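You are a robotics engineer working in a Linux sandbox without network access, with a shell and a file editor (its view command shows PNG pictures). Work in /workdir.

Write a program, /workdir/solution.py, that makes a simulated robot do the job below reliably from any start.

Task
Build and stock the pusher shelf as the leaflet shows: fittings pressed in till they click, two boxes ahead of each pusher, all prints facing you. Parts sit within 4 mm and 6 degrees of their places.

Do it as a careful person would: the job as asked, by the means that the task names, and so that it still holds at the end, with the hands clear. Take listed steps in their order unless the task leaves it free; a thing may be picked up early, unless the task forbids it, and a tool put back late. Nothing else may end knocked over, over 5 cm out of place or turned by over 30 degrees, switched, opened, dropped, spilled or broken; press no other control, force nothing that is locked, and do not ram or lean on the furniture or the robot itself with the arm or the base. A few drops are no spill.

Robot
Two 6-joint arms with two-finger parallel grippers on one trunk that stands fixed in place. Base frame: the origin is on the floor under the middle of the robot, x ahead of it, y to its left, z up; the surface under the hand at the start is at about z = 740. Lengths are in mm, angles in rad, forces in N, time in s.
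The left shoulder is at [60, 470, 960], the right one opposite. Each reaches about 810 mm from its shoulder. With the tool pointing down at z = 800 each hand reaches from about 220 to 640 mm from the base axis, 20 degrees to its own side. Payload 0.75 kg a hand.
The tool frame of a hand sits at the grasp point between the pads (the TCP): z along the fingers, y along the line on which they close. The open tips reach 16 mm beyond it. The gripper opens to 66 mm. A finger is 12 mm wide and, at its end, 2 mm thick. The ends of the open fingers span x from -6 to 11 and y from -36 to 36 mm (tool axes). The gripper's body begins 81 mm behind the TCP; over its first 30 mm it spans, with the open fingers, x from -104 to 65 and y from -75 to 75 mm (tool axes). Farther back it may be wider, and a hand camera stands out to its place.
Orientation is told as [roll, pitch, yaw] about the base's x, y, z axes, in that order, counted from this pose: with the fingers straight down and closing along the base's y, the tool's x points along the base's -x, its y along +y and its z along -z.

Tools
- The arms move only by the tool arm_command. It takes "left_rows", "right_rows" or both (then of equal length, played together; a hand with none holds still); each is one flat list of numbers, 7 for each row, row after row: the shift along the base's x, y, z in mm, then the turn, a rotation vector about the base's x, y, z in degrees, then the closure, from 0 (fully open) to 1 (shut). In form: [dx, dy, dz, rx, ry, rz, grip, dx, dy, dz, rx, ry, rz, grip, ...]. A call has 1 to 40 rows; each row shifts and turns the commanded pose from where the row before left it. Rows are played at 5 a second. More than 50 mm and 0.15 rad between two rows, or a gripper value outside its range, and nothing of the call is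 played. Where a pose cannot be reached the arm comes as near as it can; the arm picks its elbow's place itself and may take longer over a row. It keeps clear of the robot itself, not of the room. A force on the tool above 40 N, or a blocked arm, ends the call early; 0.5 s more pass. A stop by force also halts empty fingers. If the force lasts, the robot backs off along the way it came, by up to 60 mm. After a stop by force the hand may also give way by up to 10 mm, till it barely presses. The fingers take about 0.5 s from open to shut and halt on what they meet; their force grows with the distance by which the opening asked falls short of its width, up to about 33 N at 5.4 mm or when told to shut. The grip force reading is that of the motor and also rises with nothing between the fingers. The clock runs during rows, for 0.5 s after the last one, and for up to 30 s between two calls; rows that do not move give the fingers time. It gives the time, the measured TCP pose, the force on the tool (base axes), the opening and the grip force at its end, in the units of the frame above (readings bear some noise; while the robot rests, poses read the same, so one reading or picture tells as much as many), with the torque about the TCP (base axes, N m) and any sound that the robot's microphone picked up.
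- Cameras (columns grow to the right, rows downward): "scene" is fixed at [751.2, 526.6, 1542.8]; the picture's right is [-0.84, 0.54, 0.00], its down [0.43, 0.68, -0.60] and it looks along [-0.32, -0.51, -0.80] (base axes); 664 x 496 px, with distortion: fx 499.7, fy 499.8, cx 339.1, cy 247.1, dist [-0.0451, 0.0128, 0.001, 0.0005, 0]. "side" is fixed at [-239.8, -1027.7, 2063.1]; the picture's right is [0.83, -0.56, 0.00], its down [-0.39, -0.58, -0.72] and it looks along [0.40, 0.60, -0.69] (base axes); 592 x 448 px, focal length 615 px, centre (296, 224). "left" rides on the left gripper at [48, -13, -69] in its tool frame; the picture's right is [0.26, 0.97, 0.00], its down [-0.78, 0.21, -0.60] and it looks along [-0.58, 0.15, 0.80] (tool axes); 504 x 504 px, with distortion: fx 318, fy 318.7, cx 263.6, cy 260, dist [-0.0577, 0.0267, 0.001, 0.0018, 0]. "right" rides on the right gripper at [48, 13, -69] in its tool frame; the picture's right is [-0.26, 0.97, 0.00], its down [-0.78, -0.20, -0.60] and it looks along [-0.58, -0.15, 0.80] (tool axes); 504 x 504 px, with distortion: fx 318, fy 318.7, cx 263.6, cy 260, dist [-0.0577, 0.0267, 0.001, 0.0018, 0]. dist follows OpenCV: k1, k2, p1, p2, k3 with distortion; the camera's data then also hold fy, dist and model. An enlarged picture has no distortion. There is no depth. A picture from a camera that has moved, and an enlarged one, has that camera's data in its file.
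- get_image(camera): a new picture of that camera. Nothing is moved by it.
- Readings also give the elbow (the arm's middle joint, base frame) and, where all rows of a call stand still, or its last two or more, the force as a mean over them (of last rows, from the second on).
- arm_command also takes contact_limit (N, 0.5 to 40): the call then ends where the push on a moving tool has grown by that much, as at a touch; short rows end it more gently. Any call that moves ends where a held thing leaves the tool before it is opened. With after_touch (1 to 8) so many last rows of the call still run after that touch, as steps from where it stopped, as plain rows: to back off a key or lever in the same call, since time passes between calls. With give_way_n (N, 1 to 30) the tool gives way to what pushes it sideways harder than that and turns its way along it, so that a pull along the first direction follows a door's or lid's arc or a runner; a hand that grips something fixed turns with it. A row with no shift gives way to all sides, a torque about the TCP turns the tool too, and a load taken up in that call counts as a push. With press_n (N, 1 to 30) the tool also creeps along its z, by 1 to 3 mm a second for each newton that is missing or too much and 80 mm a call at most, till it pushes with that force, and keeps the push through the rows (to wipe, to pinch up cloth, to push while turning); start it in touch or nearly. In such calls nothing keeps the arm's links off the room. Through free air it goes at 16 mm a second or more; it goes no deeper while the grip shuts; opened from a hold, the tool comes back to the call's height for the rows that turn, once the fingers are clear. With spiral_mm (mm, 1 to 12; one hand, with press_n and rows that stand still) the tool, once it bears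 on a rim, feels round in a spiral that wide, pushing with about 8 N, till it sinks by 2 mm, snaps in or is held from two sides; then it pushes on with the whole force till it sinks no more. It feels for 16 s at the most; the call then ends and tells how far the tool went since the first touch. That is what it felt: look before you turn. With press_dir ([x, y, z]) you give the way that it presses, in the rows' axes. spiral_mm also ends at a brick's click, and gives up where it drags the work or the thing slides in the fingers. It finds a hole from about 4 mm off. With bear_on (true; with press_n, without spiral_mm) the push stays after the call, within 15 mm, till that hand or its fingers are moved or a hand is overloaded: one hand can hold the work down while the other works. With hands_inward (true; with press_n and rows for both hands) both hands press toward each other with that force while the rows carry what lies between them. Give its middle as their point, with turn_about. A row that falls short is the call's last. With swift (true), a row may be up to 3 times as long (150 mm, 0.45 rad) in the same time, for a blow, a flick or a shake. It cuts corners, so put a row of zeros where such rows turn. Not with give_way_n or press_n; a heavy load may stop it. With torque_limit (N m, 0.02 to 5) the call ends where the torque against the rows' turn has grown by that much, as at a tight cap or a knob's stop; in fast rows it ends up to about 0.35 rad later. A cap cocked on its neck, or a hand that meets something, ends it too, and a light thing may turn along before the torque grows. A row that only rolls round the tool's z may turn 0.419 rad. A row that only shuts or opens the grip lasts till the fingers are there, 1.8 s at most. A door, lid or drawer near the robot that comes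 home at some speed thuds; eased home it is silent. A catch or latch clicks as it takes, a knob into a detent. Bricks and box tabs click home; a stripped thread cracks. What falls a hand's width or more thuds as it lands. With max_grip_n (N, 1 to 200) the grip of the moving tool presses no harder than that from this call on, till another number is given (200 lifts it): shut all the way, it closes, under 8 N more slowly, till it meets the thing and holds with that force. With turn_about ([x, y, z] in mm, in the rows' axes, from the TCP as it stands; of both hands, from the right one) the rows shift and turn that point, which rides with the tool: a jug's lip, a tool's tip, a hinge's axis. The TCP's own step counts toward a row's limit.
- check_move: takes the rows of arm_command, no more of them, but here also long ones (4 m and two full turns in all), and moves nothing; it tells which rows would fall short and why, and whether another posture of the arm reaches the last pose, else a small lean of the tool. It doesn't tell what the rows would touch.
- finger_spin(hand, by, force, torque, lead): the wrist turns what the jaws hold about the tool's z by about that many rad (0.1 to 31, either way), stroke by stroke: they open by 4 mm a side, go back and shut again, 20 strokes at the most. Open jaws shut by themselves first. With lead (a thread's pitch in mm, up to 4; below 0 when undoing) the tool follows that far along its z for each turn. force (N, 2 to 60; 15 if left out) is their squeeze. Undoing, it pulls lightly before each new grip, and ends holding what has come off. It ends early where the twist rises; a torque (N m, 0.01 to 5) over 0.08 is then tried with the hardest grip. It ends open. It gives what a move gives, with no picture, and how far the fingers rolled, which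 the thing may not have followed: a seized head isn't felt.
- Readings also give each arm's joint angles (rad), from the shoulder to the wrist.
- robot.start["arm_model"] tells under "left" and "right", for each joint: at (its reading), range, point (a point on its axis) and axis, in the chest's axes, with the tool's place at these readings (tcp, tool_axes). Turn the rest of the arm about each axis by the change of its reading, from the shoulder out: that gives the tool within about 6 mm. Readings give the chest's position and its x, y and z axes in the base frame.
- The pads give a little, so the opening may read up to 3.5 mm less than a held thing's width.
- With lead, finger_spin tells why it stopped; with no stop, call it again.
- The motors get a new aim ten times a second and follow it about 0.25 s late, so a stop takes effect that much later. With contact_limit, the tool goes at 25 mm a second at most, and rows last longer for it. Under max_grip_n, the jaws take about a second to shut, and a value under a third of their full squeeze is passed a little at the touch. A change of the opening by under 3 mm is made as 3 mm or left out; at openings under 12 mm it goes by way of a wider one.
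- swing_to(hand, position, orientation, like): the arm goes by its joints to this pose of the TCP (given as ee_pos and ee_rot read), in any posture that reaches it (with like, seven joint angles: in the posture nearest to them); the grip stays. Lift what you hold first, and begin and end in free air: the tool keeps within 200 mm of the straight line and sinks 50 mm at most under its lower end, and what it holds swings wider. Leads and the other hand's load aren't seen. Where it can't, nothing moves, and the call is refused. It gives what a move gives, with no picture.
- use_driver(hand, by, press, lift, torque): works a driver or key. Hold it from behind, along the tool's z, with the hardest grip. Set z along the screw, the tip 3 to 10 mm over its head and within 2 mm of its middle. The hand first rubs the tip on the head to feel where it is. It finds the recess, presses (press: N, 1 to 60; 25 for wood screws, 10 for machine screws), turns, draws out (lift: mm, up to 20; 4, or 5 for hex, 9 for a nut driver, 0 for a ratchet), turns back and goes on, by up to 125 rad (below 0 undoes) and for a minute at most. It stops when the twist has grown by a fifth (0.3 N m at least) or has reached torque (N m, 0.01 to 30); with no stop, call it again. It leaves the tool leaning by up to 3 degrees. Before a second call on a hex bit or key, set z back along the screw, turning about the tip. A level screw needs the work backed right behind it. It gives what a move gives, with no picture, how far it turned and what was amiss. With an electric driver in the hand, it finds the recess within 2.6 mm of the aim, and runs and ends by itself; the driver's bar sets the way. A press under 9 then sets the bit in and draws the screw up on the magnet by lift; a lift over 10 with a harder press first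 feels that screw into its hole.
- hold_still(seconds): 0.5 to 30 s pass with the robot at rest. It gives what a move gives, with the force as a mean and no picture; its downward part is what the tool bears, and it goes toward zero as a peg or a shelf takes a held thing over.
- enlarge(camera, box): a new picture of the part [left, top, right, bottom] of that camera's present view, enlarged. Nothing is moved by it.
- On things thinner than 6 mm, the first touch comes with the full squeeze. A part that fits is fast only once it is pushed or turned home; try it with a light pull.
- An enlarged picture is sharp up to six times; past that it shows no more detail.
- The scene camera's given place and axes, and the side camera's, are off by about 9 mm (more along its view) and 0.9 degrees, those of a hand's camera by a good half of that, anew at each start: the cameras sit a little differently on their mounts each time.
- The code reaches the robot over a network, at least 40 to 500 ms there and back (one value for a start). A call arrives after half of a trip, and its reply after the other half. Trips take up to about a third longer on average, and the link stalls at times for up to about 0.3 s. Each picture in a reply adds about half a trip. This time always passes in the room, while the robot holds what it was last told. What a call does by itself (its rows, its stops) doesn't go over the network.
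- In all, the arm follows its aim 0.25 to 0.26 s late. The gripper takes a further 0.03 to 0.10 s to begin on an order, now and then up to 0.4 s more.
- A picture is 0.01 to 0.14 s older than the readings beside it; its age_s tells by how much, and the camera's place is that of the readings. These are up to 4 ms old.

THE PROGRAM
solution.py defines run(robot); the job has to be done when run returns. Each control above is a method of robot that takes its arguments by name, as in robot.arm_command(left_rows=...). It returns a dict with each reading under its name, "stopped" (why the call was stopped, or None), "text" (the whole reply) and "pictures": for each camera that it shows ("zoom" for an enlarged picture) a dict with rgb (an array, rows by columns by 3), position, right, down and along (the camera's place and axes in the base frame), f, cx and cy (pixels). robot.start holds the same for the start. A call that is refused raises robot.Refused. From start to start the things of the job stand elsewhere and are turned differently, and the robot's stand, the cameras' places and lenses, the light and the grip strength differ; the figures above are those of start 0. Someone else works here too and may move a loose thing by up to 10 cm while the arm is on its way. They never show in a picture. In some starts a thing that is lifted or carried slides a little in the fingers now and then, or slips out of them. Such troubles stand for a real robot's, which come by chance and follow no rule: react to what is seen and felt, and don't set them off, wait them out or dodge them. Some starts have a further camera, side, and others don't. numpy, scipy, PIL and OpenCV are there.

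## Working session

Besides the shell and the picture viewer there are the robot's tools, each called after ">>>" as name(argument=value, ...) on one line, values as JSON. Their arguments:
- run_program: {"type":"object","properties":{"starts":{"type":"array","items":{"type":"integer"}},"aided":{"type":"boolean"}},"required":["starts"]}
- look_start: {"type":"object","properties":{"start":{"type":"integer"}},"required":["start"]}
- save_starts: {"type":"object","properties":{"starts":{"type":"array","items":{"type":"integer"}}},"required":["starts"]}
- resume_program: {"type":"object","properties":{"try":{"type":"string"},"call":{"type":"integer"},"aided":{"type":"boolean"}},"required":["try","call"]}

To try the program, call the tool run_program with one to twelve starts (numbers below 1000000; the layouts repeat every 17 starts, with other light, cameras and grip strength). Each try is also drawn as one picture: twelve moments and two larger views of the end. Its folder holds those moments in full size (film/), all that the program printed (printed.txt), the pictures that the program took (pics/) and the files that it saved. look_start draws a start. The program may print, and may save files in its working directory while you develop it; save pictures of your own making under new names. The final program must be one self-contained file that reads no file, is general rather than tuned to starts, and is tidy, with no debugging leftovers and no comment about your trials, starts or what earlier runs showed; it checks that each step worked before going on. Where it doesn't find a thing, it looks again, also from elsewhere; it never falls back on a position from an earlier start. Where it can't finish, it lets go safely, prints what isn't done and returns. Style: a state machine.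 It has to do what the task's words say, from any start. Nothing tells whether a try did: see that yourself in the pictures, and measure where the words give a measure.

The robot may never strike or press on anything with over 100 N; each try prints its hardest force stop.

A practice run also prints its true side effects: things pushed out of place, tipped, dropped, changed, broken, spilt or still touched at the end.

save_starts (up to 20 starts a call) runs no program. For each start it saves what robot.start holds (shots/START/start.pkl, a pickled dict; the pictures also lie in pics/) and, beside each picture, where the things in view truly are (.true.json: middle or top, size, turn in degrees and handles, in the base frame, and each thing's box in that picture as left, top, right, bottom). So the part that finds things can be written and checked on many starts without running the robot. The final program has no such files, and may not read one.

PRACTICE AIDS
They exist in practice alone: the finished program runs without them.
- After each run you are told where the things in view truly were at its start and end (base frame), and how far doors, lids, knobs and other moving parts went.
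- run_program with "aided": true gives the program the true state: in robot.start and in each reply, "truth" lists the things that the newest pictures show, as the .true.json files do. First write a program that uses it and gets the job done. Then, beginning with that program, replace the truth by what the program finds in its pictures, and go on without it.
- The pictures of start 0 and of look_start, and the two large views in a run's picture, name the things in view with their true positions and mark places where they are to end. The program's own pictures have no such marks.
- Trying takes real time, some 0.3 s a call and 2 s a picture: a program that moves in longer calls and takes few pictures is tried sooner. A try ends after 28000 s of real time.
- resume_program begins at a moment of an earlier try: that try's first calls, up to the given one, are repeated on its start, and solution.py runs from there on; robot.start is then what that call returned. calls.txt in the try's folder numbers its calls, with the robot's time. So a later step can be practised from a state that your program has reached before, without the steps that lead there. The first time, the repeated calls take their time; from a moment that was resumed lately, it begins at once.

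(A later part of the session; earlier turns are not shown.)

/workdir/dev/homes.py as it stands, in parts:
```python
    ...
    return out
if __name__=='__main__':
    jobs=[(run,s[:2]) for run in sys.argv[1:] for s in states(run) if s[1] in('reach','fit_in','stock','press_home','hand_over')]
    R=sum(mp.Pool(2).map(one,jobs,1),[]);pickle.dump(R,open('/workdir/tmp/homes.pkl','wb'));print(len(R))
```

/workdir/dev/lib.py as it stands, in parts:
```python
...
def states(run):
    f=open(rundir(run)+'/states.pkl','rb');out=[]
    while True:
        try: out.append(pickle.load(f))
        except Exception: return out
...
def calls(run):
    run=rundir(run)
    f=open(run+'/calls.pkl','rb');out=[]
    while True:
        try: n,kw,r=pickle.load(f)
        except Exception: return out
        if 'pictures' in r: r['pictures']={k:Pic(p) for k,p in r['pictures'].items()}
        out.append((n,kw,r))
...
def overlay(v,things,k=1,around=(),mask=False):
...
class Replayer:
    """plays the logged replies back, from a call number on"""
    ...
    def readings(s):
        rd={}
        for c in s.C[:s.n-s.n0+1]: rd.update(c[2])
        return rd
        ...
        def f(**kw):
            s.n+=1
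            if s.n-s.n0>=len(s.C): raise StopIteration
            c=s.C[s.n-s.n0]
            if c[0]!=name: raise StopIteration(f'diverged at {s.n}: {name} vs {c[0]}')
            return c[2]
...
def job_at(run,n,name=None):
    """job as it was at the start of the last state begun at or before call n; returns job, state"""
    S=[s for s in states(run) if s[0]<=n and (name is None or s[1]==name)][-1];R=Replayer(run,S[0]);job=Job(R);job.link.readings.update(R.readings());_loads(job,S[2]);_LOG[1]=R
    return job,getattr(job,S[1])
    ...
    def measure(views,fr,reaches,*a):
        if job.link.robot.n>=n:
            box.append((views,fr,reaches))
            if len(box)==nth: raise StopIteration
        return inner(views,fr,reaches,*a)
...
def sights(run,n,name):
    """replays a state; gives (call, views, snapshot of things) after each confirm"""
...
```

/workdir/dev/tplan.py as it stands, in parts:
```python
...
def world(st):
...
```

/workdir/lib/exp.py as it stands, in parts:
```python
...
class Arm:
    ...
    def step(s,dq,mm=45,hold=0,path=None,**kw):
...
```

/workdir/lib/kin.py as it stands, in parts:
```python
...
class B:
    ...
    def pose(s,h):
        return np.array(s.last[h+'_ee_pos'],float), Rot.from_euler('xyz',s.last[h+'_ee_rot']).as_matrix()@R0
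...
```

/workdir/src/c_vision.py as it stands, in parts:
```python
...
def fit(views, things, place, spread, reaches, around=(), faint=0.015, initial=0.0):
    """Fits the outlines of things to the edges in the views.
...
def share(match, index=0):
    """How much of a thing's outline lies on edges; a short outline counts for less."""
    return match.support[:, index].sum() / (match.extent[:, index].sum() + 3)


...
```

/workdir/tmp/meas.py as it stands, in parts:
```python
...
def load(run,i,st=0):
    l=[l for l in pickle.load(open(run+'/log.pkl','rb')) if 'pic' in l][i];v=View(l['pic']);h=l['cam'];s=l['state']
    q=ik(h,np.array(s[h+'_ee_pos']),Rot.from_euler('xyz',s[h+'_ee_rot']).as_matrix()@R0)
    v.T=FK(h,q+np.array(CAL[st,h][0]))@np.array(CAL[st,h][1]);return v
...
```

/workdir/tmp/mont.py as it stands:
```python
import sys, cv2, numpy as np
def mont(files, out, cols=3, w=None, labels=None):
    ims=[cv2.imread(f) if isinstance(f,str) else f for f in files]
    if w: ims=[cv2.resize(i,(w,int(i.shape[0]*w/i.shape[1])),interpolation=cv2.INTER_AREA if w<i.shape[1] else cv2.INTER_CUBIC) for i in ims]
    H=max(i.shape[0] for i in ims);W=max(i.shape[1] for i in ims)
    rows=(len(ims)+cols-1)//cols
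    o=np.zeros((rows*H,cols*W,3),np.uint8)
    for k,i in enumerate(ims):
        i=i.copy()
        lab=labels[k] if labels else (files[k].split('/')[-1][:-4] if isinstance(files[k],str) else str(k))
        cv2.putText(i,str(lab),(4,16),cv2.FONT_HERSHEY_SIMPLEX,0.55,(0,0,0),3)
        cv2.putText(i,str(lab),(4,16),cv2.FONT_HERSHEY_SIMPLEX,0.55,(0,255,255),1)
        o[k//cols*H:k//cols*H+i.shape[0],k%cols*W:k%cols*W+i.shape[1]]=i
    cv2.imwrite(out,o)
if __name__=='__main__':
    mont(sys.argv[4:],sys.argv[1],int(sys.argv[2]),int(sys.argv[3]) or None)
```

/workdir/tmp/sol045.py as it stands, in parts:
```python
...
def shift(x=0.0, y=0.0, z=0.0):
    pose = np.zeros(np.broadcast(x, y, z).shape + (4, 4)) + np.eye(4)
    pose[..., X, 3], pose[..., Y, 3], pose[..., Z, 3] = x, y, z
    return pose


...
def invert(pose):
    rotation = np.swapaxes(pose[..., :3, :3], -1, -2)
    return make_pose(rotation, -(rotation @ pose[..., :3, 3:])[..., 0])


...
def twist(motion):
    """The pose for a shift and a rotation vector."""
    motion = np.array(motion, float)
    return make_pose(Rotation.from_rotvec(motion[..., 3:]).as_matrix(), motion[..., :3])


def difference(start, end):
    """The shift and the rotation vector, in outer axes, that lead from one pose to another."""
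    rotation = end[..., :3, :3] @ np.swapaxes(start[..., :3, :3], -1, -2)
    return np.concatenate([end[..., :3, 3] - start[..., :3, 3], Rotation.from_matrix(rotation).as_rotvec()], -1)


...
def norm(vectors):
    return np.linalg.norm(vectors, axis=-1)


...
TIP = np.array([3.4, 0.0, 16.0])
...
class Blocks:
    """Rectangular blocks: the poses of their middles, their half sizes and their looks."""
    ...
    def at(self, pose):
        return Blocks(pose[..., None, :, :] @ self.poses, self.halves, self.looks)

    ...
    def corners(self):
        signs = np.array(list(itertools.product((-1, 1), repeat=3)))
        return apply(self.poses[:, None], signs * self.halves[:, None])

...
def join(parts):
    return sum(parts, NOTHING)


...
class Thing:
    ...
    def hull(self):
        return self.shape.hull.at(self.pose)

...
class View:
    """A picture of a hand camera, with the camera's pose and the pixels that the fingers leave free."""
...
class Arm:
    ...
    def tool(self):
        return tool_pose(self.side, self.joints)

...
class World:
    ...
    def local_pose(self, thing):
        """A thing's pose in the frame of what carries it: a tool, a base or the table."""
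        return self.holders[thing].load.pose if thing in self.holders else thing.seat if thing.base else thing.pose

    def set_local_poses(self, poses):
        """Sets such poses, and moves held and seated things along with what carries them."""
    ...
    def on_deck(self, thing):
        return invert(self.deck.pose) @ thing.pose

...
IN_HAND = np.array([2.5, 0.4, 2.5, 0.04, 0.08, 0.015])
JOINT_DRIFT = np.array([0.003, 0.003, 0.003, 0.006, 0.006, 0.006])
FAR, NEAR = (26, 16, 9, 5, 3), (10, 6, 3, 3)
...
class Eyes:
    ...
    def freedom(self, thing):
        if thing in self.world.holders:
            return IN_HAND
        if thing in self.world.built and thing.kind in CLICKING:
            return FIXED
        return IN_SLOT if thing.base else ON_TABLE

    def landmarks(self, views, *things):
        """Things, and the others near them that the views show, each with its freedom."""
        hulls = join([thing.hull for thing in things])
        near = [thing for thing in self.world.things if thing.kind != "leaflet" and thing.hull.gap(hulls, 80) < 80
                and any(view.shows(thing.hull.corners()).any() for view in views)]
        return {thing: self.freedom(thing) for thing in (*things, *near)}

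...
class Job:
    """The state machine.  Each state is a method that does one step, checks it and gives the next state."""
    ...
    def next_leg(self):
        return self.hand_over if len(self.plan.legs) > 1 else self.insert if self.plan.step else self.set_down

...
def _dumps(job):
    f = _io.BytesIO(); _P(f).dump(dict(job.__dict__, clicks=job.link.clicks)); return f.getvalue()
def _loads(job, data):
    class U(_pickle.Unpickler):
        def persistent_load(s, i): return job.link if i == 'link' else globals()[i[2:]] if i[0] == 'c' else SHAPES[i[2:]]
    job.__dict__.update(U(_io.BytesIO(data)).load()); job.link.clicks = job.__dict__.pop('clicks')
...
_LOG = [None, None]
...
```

View /workdir/tmp/a.png

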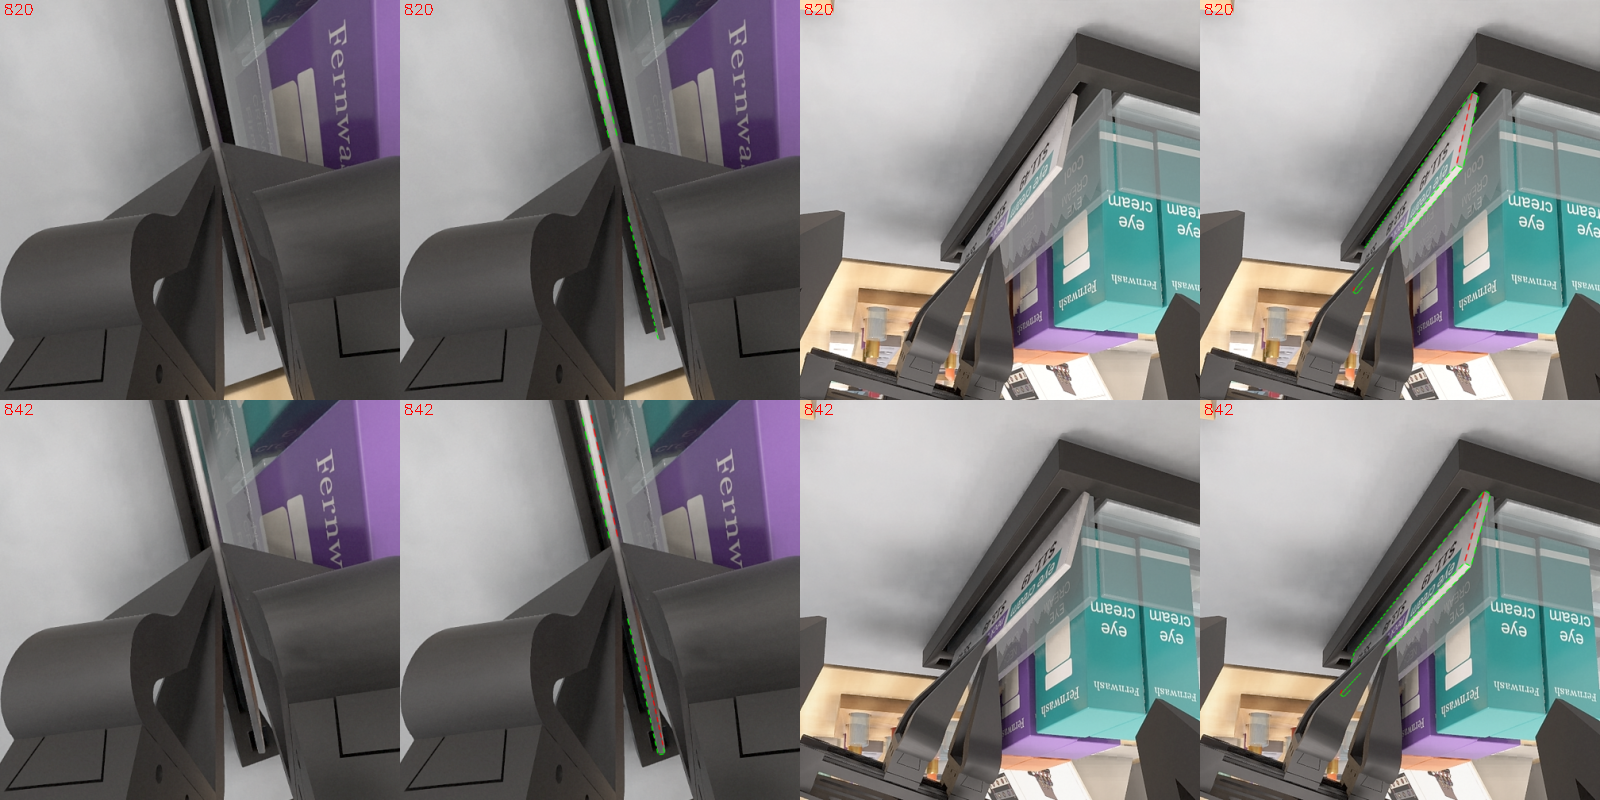

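```bash
cd /workdir && export OMP_NUM_THREADS=1 OPENBLAS_NUM_THREADS=1 && cat > dev/desc.py <<'E'
exec(open('/workdir/dev/lib.py').read())
# desc.py RUN kind : for each fit_in, the foot's way (by joint readings only) in deck axes during lowering
np.set_printoptions(precision=1)
for run in sys.argv[2:]:
    C=calls(run);S=states(run)
    for i,s in enumerate(S):
        if s[1]!='fit_in': continue
        job,_=job_at(run,s[0],'fit_in')
        if job.plan.thing.kind not in sys.argv[1] and sys.argv[1]!='all': continue
        arm=job.builder;D=invert(job.world.deck.pose);L=arm.load.pose;end=S[i+1][0]
        def foot(n):
            job.link.readings.update(C[n][2]);P=D@arm.tool@L;return difference(job.plan.legs[0].target,P)*[1,1,1,57,57,57]
        for n in range(s[0]+1,end+1):
            name,kw,r=C[n]
            if name=='arm_command' and 'right_rows' in kw:
                rows=np.array(kw['right_rows']).reshape(-1,7)
                if rows[:,2].sum()<-8 and abs(rows[:,2]).max()<3.7:
                    for m in range(s[0],n):
                        if 'right_ee_pos' in C[m][2]: a=foot(m)
                    b=foot(n);print(run[-2:],n,job.plan.step.name[:12].ljust(12),'moved',b-a,'cmd',rows[:,:3].sum(0),'F',np.array(r['right_contact_force']),r.get('heard') or '');break
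E
python3 dev/desc.py strip 045_start6 045_start2 045_start4 045_start13; python3 dev/desc.py divider,fence,flag,track 045_start6 045_start2
```

```text
t6 834 price strip  moved [-1.7  1.7 -1.4  0.4  0.6 -0.2] cmd [  0.5   0.5 -12.6] F [-9.1 -6.  20.1] 
t6 863 price strip  moved [-3.2  3.  -1.4  0.7  0.9 -0.1] cmd [ -4.1  -2.5 -17.7] F [-6.2 -4.5 17.5] 
t6 895 price strip  moved [-1.6  3.7 -1.2  0.8  0.6 -0.2] cmd [ -4.1  -1.9 -26.7] F [-6.7 -5.9 17.4] 
t6 945 price strip  moved [ -0.1   1.8 -10.5   0.4   0.4  -0.4] cmd [ -7.4  -4.8 -30.4] F [-0.4 -2.   7.2] 
t6 985 price strip  moved [  1.4  -0.2 -11.8   0.   -0.2   0.1] cmd [ -3.1  -2.4 -26.7] F [-2.5 -2.   5.1] 
t2 937 price strip  moved [-1.2  2.6 -7.6  0.9  0.4 -0.2] cmd [ -3.   -3.4 -27.3] F [-0.5 -1.1  6.2] 
t2 975 price strip  moved [-1.5  1.4 -3.1  0.6 -0.1  0.1] cmd [ -0.1  -4.3 -16.8] F [-6.4 -4.8 16.6] 
t2 998 price strip  moved [-1.3 -0.2 -8.6  0.3  0.  -0. ] cmd [ -2.3  -2.8 -26.9] F [-2.5 -2.  10.5] 
t4 151 price strip  moved [ -0.2   0.6 -12.5   0.   -0.1  -0.2] cmd [ -3.7  -1.3 -27. ] F [0.5 0.4 3. ] 
13 144 price strip  moved [-1.3 -0.9 -2.3  0.1  0.5  0.4] cmd [ -3.1  -3.7 -28.8] F [-4.7 -6.8 14.9] 
t6 164 right track  moved [-0.1 -0.1 -5.5  0.1 -0.3 -0.2] cmd [ -6.5  -3.4 -25.2] F [-6.  -4.2  5.2] 
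t6 191 middle track moved [-1.4  1.4 -1.4  0.5  0.5 -0.1] cmd [ -3.7  -2.5 -24.4] F [-0.4  0.1  8.2] 
t6 218 left track   moved [-0.9 -0.3 -4.8  0.   0.1  0.1] cmd [ -3.3  -2.8 -25.2] F [-1.3 -1.8  4.1] 
t6 286 divider 4    moved [ 0.1  0.9 -6.   0.3 -0.1 -0.1] cmd [ -4.8  -2.3 -23.7] F [-0.2 -0.4  5.3] 
t6 337 divider 3    moved [ 0.1  1.9 -4.7  0.7  0.1  0. ] cmd [ -3.6  -2.1 -23.9] F [-0.2 -0.6  3.2] 
t6 378 divider 1    moved [ 0.3  1.3 -5.8  0.1  0.1  0.1] cmd [ -2.8  -3.  -25.8] F [-1.1  0.8  3.8] 
t6 425 divider 2    moved [ 0.1  1.2 -6.   0.4 -0.   0.3] cmd [ -3.3  -3.4 -24.5] F [1.6 0.3 1.4] 
t6 458 fence        moved [-2.3  1.2 -7.4  0.1  0.5 -0.3] cmd [ -0.7   0.6 -13.6] F [-0.9 -1.3  9. ] 
t6 501 fence        moved [-3.6  0.6 -7.   0.3  0.9 -0.5] cmd [ -7.5  -4.1 -32.2] F [-4.5 -3.7 10. ] 
t6 1033 flag         moved [-0.1  0.6  0.1  0.2  0.1 -0. ] cmd [ -2.6  -0.7 -14.1] F [-6.1 -1.6 24.3] 
t2 213 right track  moved [ 0.7  0.5 -4.6  0.1 -0.2 -0. ] cmd [-0.8 -0.5 -9.8] F [-3.7 -1.1  4.2] 
t2 244 right track  moved [-0.2 -0.6 -4.3 -0.   0.3  0.3] cmd [ -6.7  -4.9 -25.9] F [ 1.1  2.  10.3] 
t2 297 middle track moved [-1.   1.1 -4.1  0.2  0.2 -0.3] cmd [ -4.3  -3.2 -24.9] F [-1.9 -1.6  5. ] 
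t2 340 left track   moved [-0.5  0.3 -6.1  0.2 -0.  -0. ] cmd [ -2.2  -2.5 -12.4] F [-1.  -1.   4.2] 
t2 470 divider 1    moved [-1.1  0.4 -5.1  0.2  0.4  0.1] cmd [ -2.8  -3.1 -25.1] F [0.2 0.7 1.7] 
t2 530 divider 3    moved [ 0.5  0.2 -7.7  0.1 -0.1  0.3] cmd [ -3.5  -2.4 -22.4] F [0.9 0.1 3.8] 
t2 582 divider 2    moved [-0.8 -0.3 -6.9  0.2 -0.  -0.1] cmd [ -2.8  -2.8 -23.7] F [-0.8  0.6  5.3] 
t2 619 fence        moved [ 0.7  3.6 -5.1  0.7 -0.  -0.3] cmd [ -3.4  -3.  -27.3] F [-2.3 -3.4 11. ] 
t2 1040 flag         moved [-0.2  1.1 -4.   0.3  0.1  0. ] cmd [ -0.3  -0.1 -13.6] F [-4.8 -4.3 17.4] 
```

```bash
cd /workdir && export OMP_NUM_THREADS=1 OPENBLAS_NUM_THREADS=1 && python3 dev/brief.py 045_start6 814 842 2 | cut -c1-260; python3 -c "
exec(open('/workdir/dev/lib.py').read())
S=sights('045_start6',815,'fit_in')
rows=[]
for n,views,things,idx in (S[2],S[3]):
    ts=[things[i] for i in idx];ar=[u for u in things if u not in ts]
    rows.append(np.hstack([cv2.resize(overlay(v,ts,2,ar),(760,760),interpolation=cv2.INTER_AREA) for v in views]))
cv2.imwrite('tmp/a.png',np.vstack(rows))
"; sed -n 1,215p src/c_vision.py
```

```text
   try 53 [-0.2 -0.5 0] try 40 [-1.3 7 0] try 53 [-0.3 -14.1 0] try 54 [-0.2 13.2 0] try 35 [-1.8 13.4 0] try 53 [12.5 -0.5 0] try 46 [-12.4 -1.5 0] try 53 [2.4 2.2 -1.7] try 55 [2.9 -0.6 -1.9] try 48 [0 S[-2.6 0.2 142.1 14.7 -1.5 -1.2]
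 814:fit_in h3[-1.5 0.9 0.6]
   820 measure de49 st81 or28 or70 te66 te67 pu77 pu61 fe67 di0 di42 di0 di69 tr0 tr0 tr0 d=[0.5 0.6 0 0 0 -0.1] drift [-2 1 2 -3 3 0] [-4 0 3 -4 7 5] hand [0.5 -0.7 3.2 1 -1.6 0] 0.4s S[5.9 1 10.6 12.5 -0.3 1.3] h2[0.5 -0.5 0.4]
   825 measure de48 st80 or26 or73 te65 te67 pu77 pu61 fe66 di0 di44 di0 di69 tr0 tr0 tr0 d=[2.6 1.2 0 0 0 0.9] drift [-2 -2 1 0 4 4] [-4 1 3 0 3 8] hand [0.8 -0.5 2.3 1 -3.9 -0.3] 0.4s S[-0.2 -2.1 16.1 13.8 -2.1 -1.3] h1[-0.1 -0.3 -0.5]
   829 measure de47 st80 or27 or69 te65 te68 pu78 pu62 fe58 di0 di50 di0 di69 tr0 tr0 tr0 d=[1.3 0.5 0 0 0 0.2] drift [-4 -3 0 2 3 6] [-5 2 3 0 0 7] hand [0.9 -0.5 1.5 1 -5.3 -0.4] 0.5s S[0.8 -0.5 15.3 13.8 -1.6 -0.8] h3[-1.2 0 -1.4]
   837 measure de53 st81 or16 or69 te63 te67 pu77 pu69 fe69 di0 di42 di0 di71 tr0 tr0 tr0 d=[-3.4 -1.7 0 0 0 -0.9] drift [-3 0 2 -4 4 -1] [-4 0 3 -5 7 4] hand [0.7 -0.7 3.4 1 -5.2 -0.2] 0.5s S[-2.4 4.6 9.3 14.4 0.6 1.1] P15@43.2
   842 measure de48 st78 or30 or71 te62 te66 pu77 pu70 fe65 di0 di44 di0 di73 tr0 tr22 tr0 d=[0.9 0.7 0 0 0 0.2] drift [-3 -1 1 0 5 3] [-4 1 3 -6 3 4] hand [1.9 -0.3 2.3 -0.4 -7.1 0.1] 0.5s S[-3.3 7.9 11.1 16.5 -0.4 -0.6] !!fit_in the price strip does not go i
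 842:recover
ended the price strip does not go in


# ------------------------------------------------------------------------------------------------ vision

class View:
    """A picture of a hand camera, with the camera's pose and the pixels that the fingers leave free."""

    FINGER_HULLS = ([(x, y, 16) for x in (-2, 8.5) for y in (0, 2)] + [(x, y, -32) for x in (-19, 18) for y in (3.5, 23)],
                    [(x, y, z) for x, z in ((18, -30), (-19, -32), (25, -38), (27, -48), (-22, -50)) for y in (4, 25)])

    def __init__(self, picture, arm):
        self.side, self.joints = arm.side, arm.joints - arm.offsets
        self.pose = arm.tool @ arm.mount
        self.image = picture["rgb"].astype(np.float32)
        self.focal = np.array([picture["f"], picture.get("fy", picture["f"])])
        self.centre = np.array([picture["cx"], picture["cy"]])
        self.distortion = picture.get("dist")
        hidden = np.zeros(self.image.shape[:2], np.uint8)
        for side, hull in itertools.product((1, -1), self.FINGER_HULLS):
            corners = apply(invert(arm.mount), (np.array(hull) + [0, arm.width / 2, 0]) * [1, side, 1])
            pixels = corners[:, :2] / np.maximum(corners[:, 2:], 6) * self.focal + self.centre
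            cv2.fillConvexPoly(hidden, cv2.convexHull(pixels.astype(np.int32)), 1)
        self.free = 1 - cv2.dilate(hidden, np.ones((5, 5), np.uint8))
        self.others = NOTHING

    def without(self, things):
        """The same view with the pixels of these things blanked out."""
        view = copy.copy(self)
        view.free = self.free.copy()
        for corners in (corners for thing in things for corners in thing.hull.grown(1.5).corners()):
            if apply(invert(self.pose), corners)[:, Z].min() > 20:
                cv2.fillConvexPoly(view.free, cv2.convexHull(self.project(corners).astype(np.int32)), 0)
        return view

    def pixels(self, points):
        """Where points of the camera's frame appear."""
        flat = points[..., :2] / np.maximum(points[..., 2:], 1.0)
        if self.distortion is not None:
            k1, k2, p1, p2 = self.distortion[:4]
            x, y = flat[..., :1], flat[..., 1:]
            r = np.minimum(x * x + y * y, 2.0)
            flat = flat * (1 + k1 * r + k2 * r * r) + np.concatenate(
                [2 * p1 * x * y + p2 * (r + 2 * x * x), p1 * (r + 2 * y * y) + 2 * p2 * x * y], -1)
        return flat * self.focal + self.centre

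    def project(self, points):
        return self.pixels(apply(invert(self.pose), points))

    def rays(self, pixels):
        """The directions in which pixels look."""
        points = np.column_stack([(pixels - self.centre) / self.focal, np.ones(len(pixels))])
        points[:, :2] += (pixels - self.pixels(points)) / self.focal
        return unit(points @ self.pose[:3, :3].T)

    def shows(self, points):
        pixels = np.round(self.project(points)).astype(int)
        inside = np.clip(pixels, 3, np.array(self.free.shape[::-1]) - 4)
        ahead = (points - self.pose[:3, 3]) @ self.pose[:3, Z] > 20
        return ahead & (inside == pixels).all(-1) & (self.free[inside[..., 1], inside[..., 0]] > 0)

    def colours(self, points):
        """The colours at a grid of points."""
        return cv2.remap(self.image, self.project(points).astype(np.float32), None, cv2.INTER_LINEAR, borderMode=cv2.BORDER_REPLICATE)

    def edges_near(self, start, end, step, reach):
        """For each piece of an outline: its normal, and the offsets and strengths of the best edges along it."""
        normal = unit((end - start)[:, ::-1] * [1, -1])
        offsets = np.arange(-int(reach) - 4, int(reach) + 5)
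        along = start[:, None] + np.linspace(0.05, 0.95, 7)[:, None] * (end - start)[:, None]
        grid = (along[:, :, None] + offsets[:, None] * normal[:, None, None]).astype(np.float32)
        profile, free = (cv2.remap(image, grid.reshape(len(start), -1, 2), None, cv2.INTER_LINEAR)
                         .reshape(len(start), 7, len(offsets), -1) for image in (self.image, self.free))
        profile = profile.mean(1)
        slope = gaussian_filter1d(profile, 1.0, axis=1, order=1) / (profile.mean(2, keepdims=True) + 20)
        signed = np.maximum((slope * unit(step)[:, None]).sum(-1), 0)
        strength = np.where(norm(step)[:, None] > 0.24, signed, norm(slope)) / np.sqrt(3)
        before, here, after = strength[:, 3:-5], strength[:, 4:-4], strength[:, 5:-3]
        clear = free.min(1)[..., 0] > 0
        peaks = np.where((here > before) & (here >= after) & clear[:, 2:-6] & clear[:, 6:-2], here, 0)
        best = np.arange(len(start))[:, None], np.argsort(-peaks, 1)[:, :4]
        between_pixels = 0.5 * (before - after) / np.minimum(before - 2 * here + after, -1e-9)
        return normal, offsets[4:-4][best[1]] + between_pixels[best].clip(-0.5, 0.5), peaks[best]


Match = namedtuple("Match", "support extent")


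def fit(views, things, place, spread, reaches, around=(), faint=0.015, initial=0.0):
    """Fits the outlines of things to the edges in the views.

    place(values) sets the poses of things and views; spread tells how far from zero each value may be.
    The match gives, for each view and thing, the share of the outline that lies on edges, and its extent.
    """
    spread = np.array(spread, float)
    values = initial / spread
    for reach in reaches:
        place(values * spread)
        scene = join([thing.parts for thing in (*things, *around)]) + TABLE_TOP
        pairs = [(i, j, *thing.outline(view, scene + view.others)) for i, view in enumerate(views)
                 for j, thing in enumerate(things)]
        pairs = [pair for pair in pairs if len(pair[2])]
        support, extent = np.zeros((2, len(views), len(things)))
        if not pairs:
            return Match(support, extent)

        def seen_at(trial):
            place(trial * spread)
            cameras = [invert(view.pose) for view in views]
            return [apply(cameras[i] @ things[j].pose, np.array([start, end])) for i, j, start, end, _ in pairs]

        nudged = [seen_at(values + 1e-3 * nudge) for nudge in np.eye(len(values))]
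        found = []
        for k, ((i, j, _, _, step), ends) in enumerate(zip(pairs, seen_at(values))):
            pixels = views[i].pixels(ends)
            normal, offsets, strengths = views[i].edges_near(*pixels, step, reach)
            moved = views[i].pixels(np.array([trial[k] for trial in nudged])) - pixels
            blur = np.hypot(0.6, 0.3 * views[i].focal[0] / ends[0, :, Z])
            found.append(((moved.mean(1) * normal).sum(-1).T / 1e-3, offsets, strengths, blur,
                          np.minimum(0.25 + norm(step), 1), np.full(len(step), i * len(things) + j)))
        slopes, offsets, strengths, blur, weights, owner = map(np.concatenate, zip(*found))
        belief = strengths ** 2 / (strengths ** 2 + faint ** 2)
        change = np.zeros(len(values))
        for width in np.geomspace(reach / 2, reach / 7, 6):
            errors, sigma = offsets - (slopes @ change)[:, None], np.maximum(width, blur)[:, None]
            shares = belief * np.exp(-0.5 * (errors / sigma) ** 2)
            shares *= 0.5 * weights[:, None] / (shares.sum(1, keepdims=True) + 0.1) / sigma ** 2
            information = slopes.T @ (slopes * shares.sum(1, keepdims=True)) + np.eye(len(values))
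            change += np.linalg.solve(information, slopes.T @ (shares * errors).sum(1) - values - change)
        values += change
    place(values * spread)
    errors = offsets - (slopes @ change)[:, None]
    on_edge = (belief * np.exp(-0.5 * (errors / (1.5 * blur[:, None])) ** 2)).max(1)
    np.add.at(support.ravel(), owner, weights * on_edge)
    np.add.at(extent.ravel(), owner, weights)
    return Match(support, extent)


def share(match, index=0):
    """How much of a thing's outline lies on edges; a short outline counts for less."""
    return match.support[:, index].sum() / (match.extent[:, index].sum() + 3)


def hues(image):
    """For each name of a colour, where the picture has it."""
    brightness = image.max(-1)
    greys = (image.min(-1) > 0.8 * brightness) & (brightness > 70) & (brightness < 250)
    grey = np.median(image[greys], 0) if greys.sum() > 500 else np.full(3, 180.0)
    hue, saturation, value = cv2.split(cv2.cvtColor((image / grey).astype(np.float32), cv2.COLOR_RGB2HSV))
    lit, warm = value > 0.3, (hue > 5) & (hue < 50)
    return {"dark": (value < 0.5) & (saturation < 0.3), "pale": (value > 0.5) & (saturation < 0.22),
            "wood": lit & warm & (hue > 22) & (saturation > 0.2) & (saturation < 0.62),
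            "yellow": lit & (hue > 42) & (hue < 70) & (saturation > 0.5),
            "orange": lit & warm & (hue < 34) & (saturation > 0.52),
            "teal": lit & (hue > 155) & (hue < 205) & (saturation > 0.3),
            "purple": lit & (hue > 245) & (hue < 305) & (saturation > 0.28)}


class Chart:
    """Views laid flat over a part of the table, at any height, to search them for shapes."""

    CELL, STOREY = 2.5, 4.5
    Eye = namedtuple("Eye", "pose focal shows")

    def __init__(self, views, low, high):
        self.views, self.storeys = views, {}
        self.x, self.y = np.meshgrid(*(np.arange(a, b, self.CELL) for a, b in zip(low, high)))
        self.hues = [hues(view.image) for view in views]

    def storey(self, level):
        """Edges at that height, as twice their angle in a complex number, and where each view shows it."""
        if level not in self.storeys:
            points = np.dstack([self.x, self.y, np.full_like(self.x, TABLE + level * self.STOREY)])
            edges, looks = 0, []
            for view in self.views:
                rays = points - view.pose[:3, 3]
                weight = view.shows(points) * abs(rays[..., Z]) * 300.0 ** 2 / norm(rays) ** 3
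                flat = np.log(view.colours(points) + 20)
                flat -= cv2.GaussianBlur(flat, (0, 0), 2)
                slope = cv2.Sobel(flat, -1, 1, 0, scale=1 / 8) + 1j * cv2.Sobel(flat, -1, 0, 1, scale=1 / 8)
                power = (abs(slope) ** 2).sum(-1)
                edges = edges + weight * (slope ** 2).sum(-1) / (power + cv2.GaussianBlur(power, (0, 0), 1.5) + 0.02 ** 2)
                looks.append((view.project(points).astype(np.float32), weight))
            total = sum(weight for _, weight in looks) + 0.1
            self.storeys[level] = edges / total, [(pixels, weight / total) for pixels, weight in looks]
        return self.storeys[level]

    def tint(self, hue, height):
        _, looks = self.storey(round(height / self.STOREY))
        return sum(weight * cv2.remap(known[hue].astype(np.float32), pixels, None, cv2.INTER_LINEAR)
                   for known, (pixels, weight) in zip(self.hues, looks))

    def stencil(self, thing):
        """The level edges of a thing that show from above: their middles, directions and weights."""
        found = []
        for x, y in itertools.product((-140, 140), repeat=2):
            eye = self.Eye(shift(x, y, TABLE + 400), [900.0], lambda points: np.ones(len(points), bool))
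            start, end, step = thing.outline(eye, thing.parts + TABLE_TOP)
            start, end = apply(thing.pose, start), apply(thing.pose, end)
            level = abs(unit(end - start)[:, Z]) < 0.3
            found.append(((start + end)[level] / 2, np.where(abs(unit(end - start)[level, Y]) > 0.7, 1, -1),
                          np.minimum(0.25 + norm(step[level]), 1)))
        return map(np.concatenate, zip(*found))

    def search(self, kind, rest, count):
        """The likeliest poses of a kind of thing that lies in a given way."""
        thing = Thing(kind, shift(z=TABLE) @ rest)
        points, signs, weights = self.stencil(thing)
        levels = np.round((points[:, Z] - TABLE) / self.STOREY).astype(int)
        radius = int(norm(points[:, :2]).max() / self.CELL) + 2
        yaws = np.linspace(0, 2 * np.pi, 4 * min(radius, 26), endpoint=False)
        scores = np.zeros((len(yaws),) + self.x.shape, np.float32)
        for level in (level for level in set(levels) if weights[levels == level].sum() > 0.06 * weights.sum()):
            here = levels == level
            for score, yaw in zip(scores, yaws):
                cells = np.round(apply(turn(Z, yaw), points[here]) / self.CELL).astype(int) + radius
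```

View /workdir/tmp/a.png

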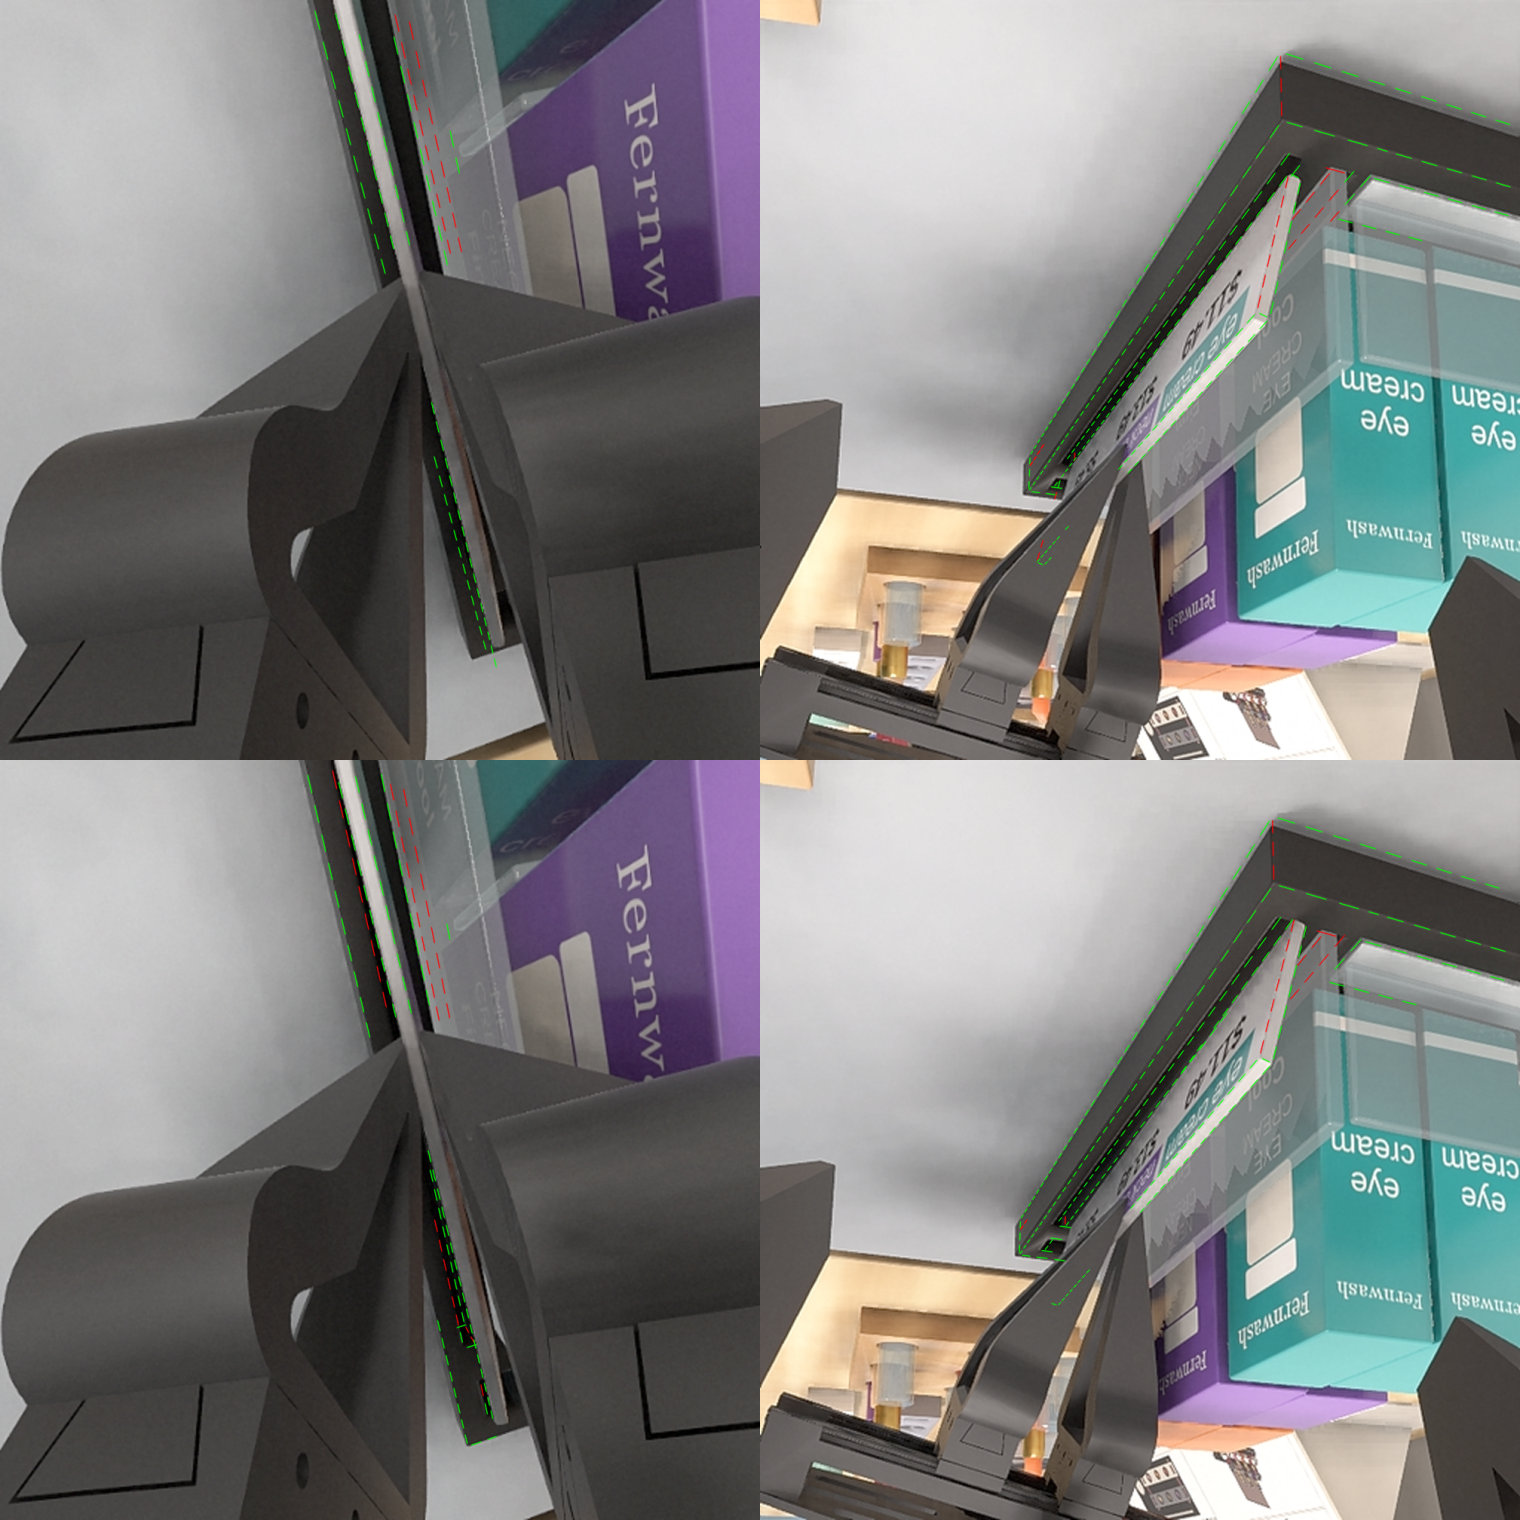

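```bash
cd /workdir && export OMP_NUM_THREADS=1 OPENBLAS_NUM_THREADS=1 && cat > dev/mksights.py <<'E'
exec(open('/workdir/dev/lib.py').read())
# collects every confirm() of the runs (replayed with the run's own code) into tmp/sights_RUN.pkl
for run in sys.argv[1:]:
    out=[];SS=states(run);R0=Replayer(run)
    for k,s in enumerate(SS):
        if s[1] not in('insert','fit_in','stock','reach','hand_over','set_down'): continue
        R=copy.copy(R0);R.n=s[0];job=Job(R);job.link.readings.update(R.readings());_loads(job,s[2]);_LOG[1]=R
        inner=job.eyes.confirm
        def confirm(views,*things,**kw):
            V=[dict(v.__dict__,image=cv2.imencode('.png',v.image.astype(np.uint8))[1],others=(v.others.poses,v.others.halves,v.others.looks)) for v in views]
            del job.eyes.confirm
            out.append(dict(run=run,n=R.n,state=s[1],job=_dumps(job),rd={k:v for k,v in job.link.readings.items() if k!='pictures'},views=V,things=[job.world.things.index(t) for t in things],kw=kw,kind=things[-1].kind))
            job.eyes.confirm=confirm
            inner(views,*things,**kw)
        job.eyes.confirm=confirm
        try: getattr(job,s[1])()
        except (Trouble,StopIteration) as e: pass
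    pickle.dump(out,open(f'/workdir/tmp/sights_{run}.pkl','wb'));print(run,len(out))
E
cat >> dev/lib.py <<'E'
class _NoRobot:
    start={};Refused=ZeroDivisionError
def load_sight(d):
    R=_NoRobot();R.start=d['rd'];job=Job(R);_loads(job,d['job']);V=[]
    for x in d['views']:
        v=View.__new__(View);v.__dict__.update(x);v.image=cv2.imdecode(x['image'],1).astype(np.float32);v.others=Blocks(*x['others']);V.append(v)
    return job,V,[job.world.things[i] for i in d['things']]
def all_sights(*runs): return [d for f in sorted(glob.glob('/workdir/tmp/sights_*.pkl')) if not runs or any(r in f for r in runs) for d in pickle.load(open(f,'rb'))]
E
(python3 dev/mksights.py 045_start6 045_start1 045_start4 045_start13 & python3 dev/mksights.py 045_start2 045_start9 045_start3; wait) 2>&1 | tail
```

```text
TypeError: Replayer.__getattr__.<locals>.f() takes 0 positional arguments but 1 was given
Traceback (most recent call last):
  File "/workdir/dev/mksights.py", line 7, in <module>
    R=copy.copy(R0);R.n=s[0];job=Job(R);job.link.readings.update(R.readings());_loads(job,s[2]);_LOG[1]=R
TypeError: Replayer.__getattr__.<locals>.f() takes 0 positional arguments but 1 was given
```

```bash
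cd /workdir && export OMP_NUM_THREADS=1 OPENBLAS_NUM_THREADS=1 && sed -i 's/R=copy.copy(R0);/R=R0;/' dev/mksights.py && time (python3 dev/mksights.py 045_start6 045_start1 045_start4 045_start13 & python3 dev/mksights.py 045_start2 045_start9 045_start3; wait) 2>&1 | tail
```

```text
045_start2 142
045_start9 13
045_start3 18
045_start6 164
045_start1 77
045_start4 18
045_start13 14
real	2m17.258s
user	3m43.601s
sys	0m5.827s
```

```bash
cd /workdir && export OMP_NUM_THREADS=1 OPENBLAS_NUM_THREADS=1 && cat > dev/bench.py <<'E'
exec(open('/workdir/dev/lib.py').read())
import inspect
np.set_printoptions(precision=1)
SRC=open('/workdir/src/c_vision.py').read();FIT=SRC[SRC.index('def fit('):SRC.index('def share(')]
def patch(*pairs):
    s=FIT
    for a,b in pairs: assert a in s,a;s=s.replace(a,b)
    exec(s,globals())
def A(job,V,T): job.eyes.measure(V,job.eyes.landmarks(V,*T),NEAR)
def only(job,V,T): return {t:f for t,f in job.eyes.landmarks(V,*T).items() if t in T or not f.any()}
def C(job,V,T): job.eyes.measure(V,only(job,V,T),NEAR)
def D(job,V,T):
    e=job.eyes;e.measure(V,{t:e.freedom(t) for t in T},(16,10,6,3));e.measure(V,only(job,V,T),(5,3,3))
def E(job,V,T):
    e=job.eyes;e.measure(V,{t:e.freedom(t) for t in T},(16,10,6,3,3))
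def F(job,V,T): job.eyes.measure(V,only(job,V,T),(18,12,8,5,3,3))
STRONG=('np.minimum(0.25 + norm(step), 1)','np.minimum(min(0.25,2/reach**2*1.2) + norm(step), 1)')
VAR={'A':(A,),'C':(C,),'D':(D,),'E':(E,),'F':(F,),'Fs':(F,STRONG),'Ds':(D,STRONG),'Es':(E,STRONG)}
if os.path.exists('/workdir/tmp/var.py'): exec(open('/workdir/tmp/var.py').read())
def trial(d,f,seed):
    job,V,T=load_sight(d);w=job.world;g=np.random.default_rng(seed);t=T[-1]
    if seed:
        for a in job.arms.values(): a.offsets=a.offsets+0.6*g.normal(0,JOINT_DRIFT)
        w.set_local_poses({w.deck:w.deck.pose@twist(g.normal(0,[1.5,1.5,0,0,0,.008])),t:shift(*TIP)@twist(0.5*g.normal(0,IN_HAND))@shift(*-TIP)@w.local_pose(t)})
    f(job,V,T);c=t.shape.hull[:1].at(w.on_deck(t)).corners()[0,::2];return c
if __name__=='__main__':
    S=[d for d in all_sights() if d['state']=='fit_in' and len(d['views'])==2]
    by={}
    for d in S: by.setdefault(d['kind'],[]).append(d)
    S=[d for k,L in by.items() for d in L[::max(1,len(L)//14)]]
    for name in sys.argv[1:]:
        f,*p=VAR[name];patch(*p);res={};t0=time.time();keep={}
        for d in S:
            c=np.array([trial(d,f,s) for s in range(5)]);m=np.median(c,0);keep[d['run'],d['n']]=c
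            res.setdefault(d['kind'],[]).append(abs(c-m).max(1))
        pickle.dump(keep,open(f'/workdir/tmp/bench_{name}.pkl','wb'))
        print(name.ljust(3),' | '.join('%s mean %s >1.5: %d%%'%(k[:3],np.mean(v,(0,1)),100*(np.array(v)[...,:2].max(-1)>1.5).mean()) for k,v in res.items()),'%.0fs'%(time.time()-t0),flush=True)
E
(python3 dev/bench.py A C D E & python3 dev/bench.py F Fs Ds Es; wait)
```

```text
A   tra mean [0.6 0.4 0.8] >1.5: 18% | str mean [1.7 1.7 3.9] >1.5: 57% | div mean [0.1 0.3 0.6] >1.5: 7% | fen mean [1.6 0.5 2.7] >1.5: 46% | fla mean [0.7 0.5 1. ] >1.5: 16% 123s
F   tra mean [0.1 0.3 0.2] >1.5: 5% | str mean [1.3 1.4 2.7] >1.5: 38% | div mean [0.  0.  0.1] >1.5: 0% | fen mean [1.  0.5 1.6] >1.5: 24% | fla mean [0.5 0.7 1. ] >1.5: 13% 143s
C   tra mean [0.5 0.4 0.8] >1.5: 16% | str mean [1.4 1.7 3.8] >1.5: 53% | div mean [0.1 0.3 0.6] >1.5: 7% | fen mean [1.6 0.5 2.8] >1.5: 42% | fla mean [0.9 0.5 1. ] >1.5: 16% 94s
Fs  tra mean [0.1 0.2 0.1] >1.5: 2% | str mean [1.2 1.5 2.9] >1.5: 40% | div mean [0.  0.  0.1] >1.5: 0% | fen mean [0.8 0.5 1.6] >1.5: 28% | fla mean [0.6 0.8 0.9] >1.5: 20% 139s
D   tra mean [0.1 0.3 0.2] >1.5: 4% | str mean [1.5 1.7 3.7] >1.5: 43% | div mean [0.  0.  0.1] >1.5: 0% | fen mean [1.1 0.5 1.9] >1.5: 28% | fla mean [0.5 0.9 1. ] >1.5: 30% 131s
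Ds  tra mean [0.2 0.3 0.3] >1.5: 5% | str mean [1.8 2.2 4.5] >1.5: 54% | div mean [0.  0.  0.1] >1.5: 0% | fen mean [0.9 0.4 1.6] >1.5: 20% | fla mean [0.4 0.9 1. ] >1.5: 20% 126s
E   tra mean [0.2 0.3 0.2] >1.5: 5% | str mean [1.4 1.6 3.5] >1.5: 44% | div mean [0.1 0.  0.1] >1.5: 0% | fen mean [1.  0.5 2. ] >1.5: 26% | fla mean [0.5 0.7 1. ] >1.5: 26% 73s
Es  tra mean [0.2 0.3 0.3] >1.5: 5% | str mean [1.6 1.9 4.1] >1.5: 57% | div mean [0.1 0.  0.1] >1.5: 0% | fen mean [0.8 0.4 1.6] >1.5: 20% | fla mean [0.5 0.9 0.9] >1.5: 16% 77s
```

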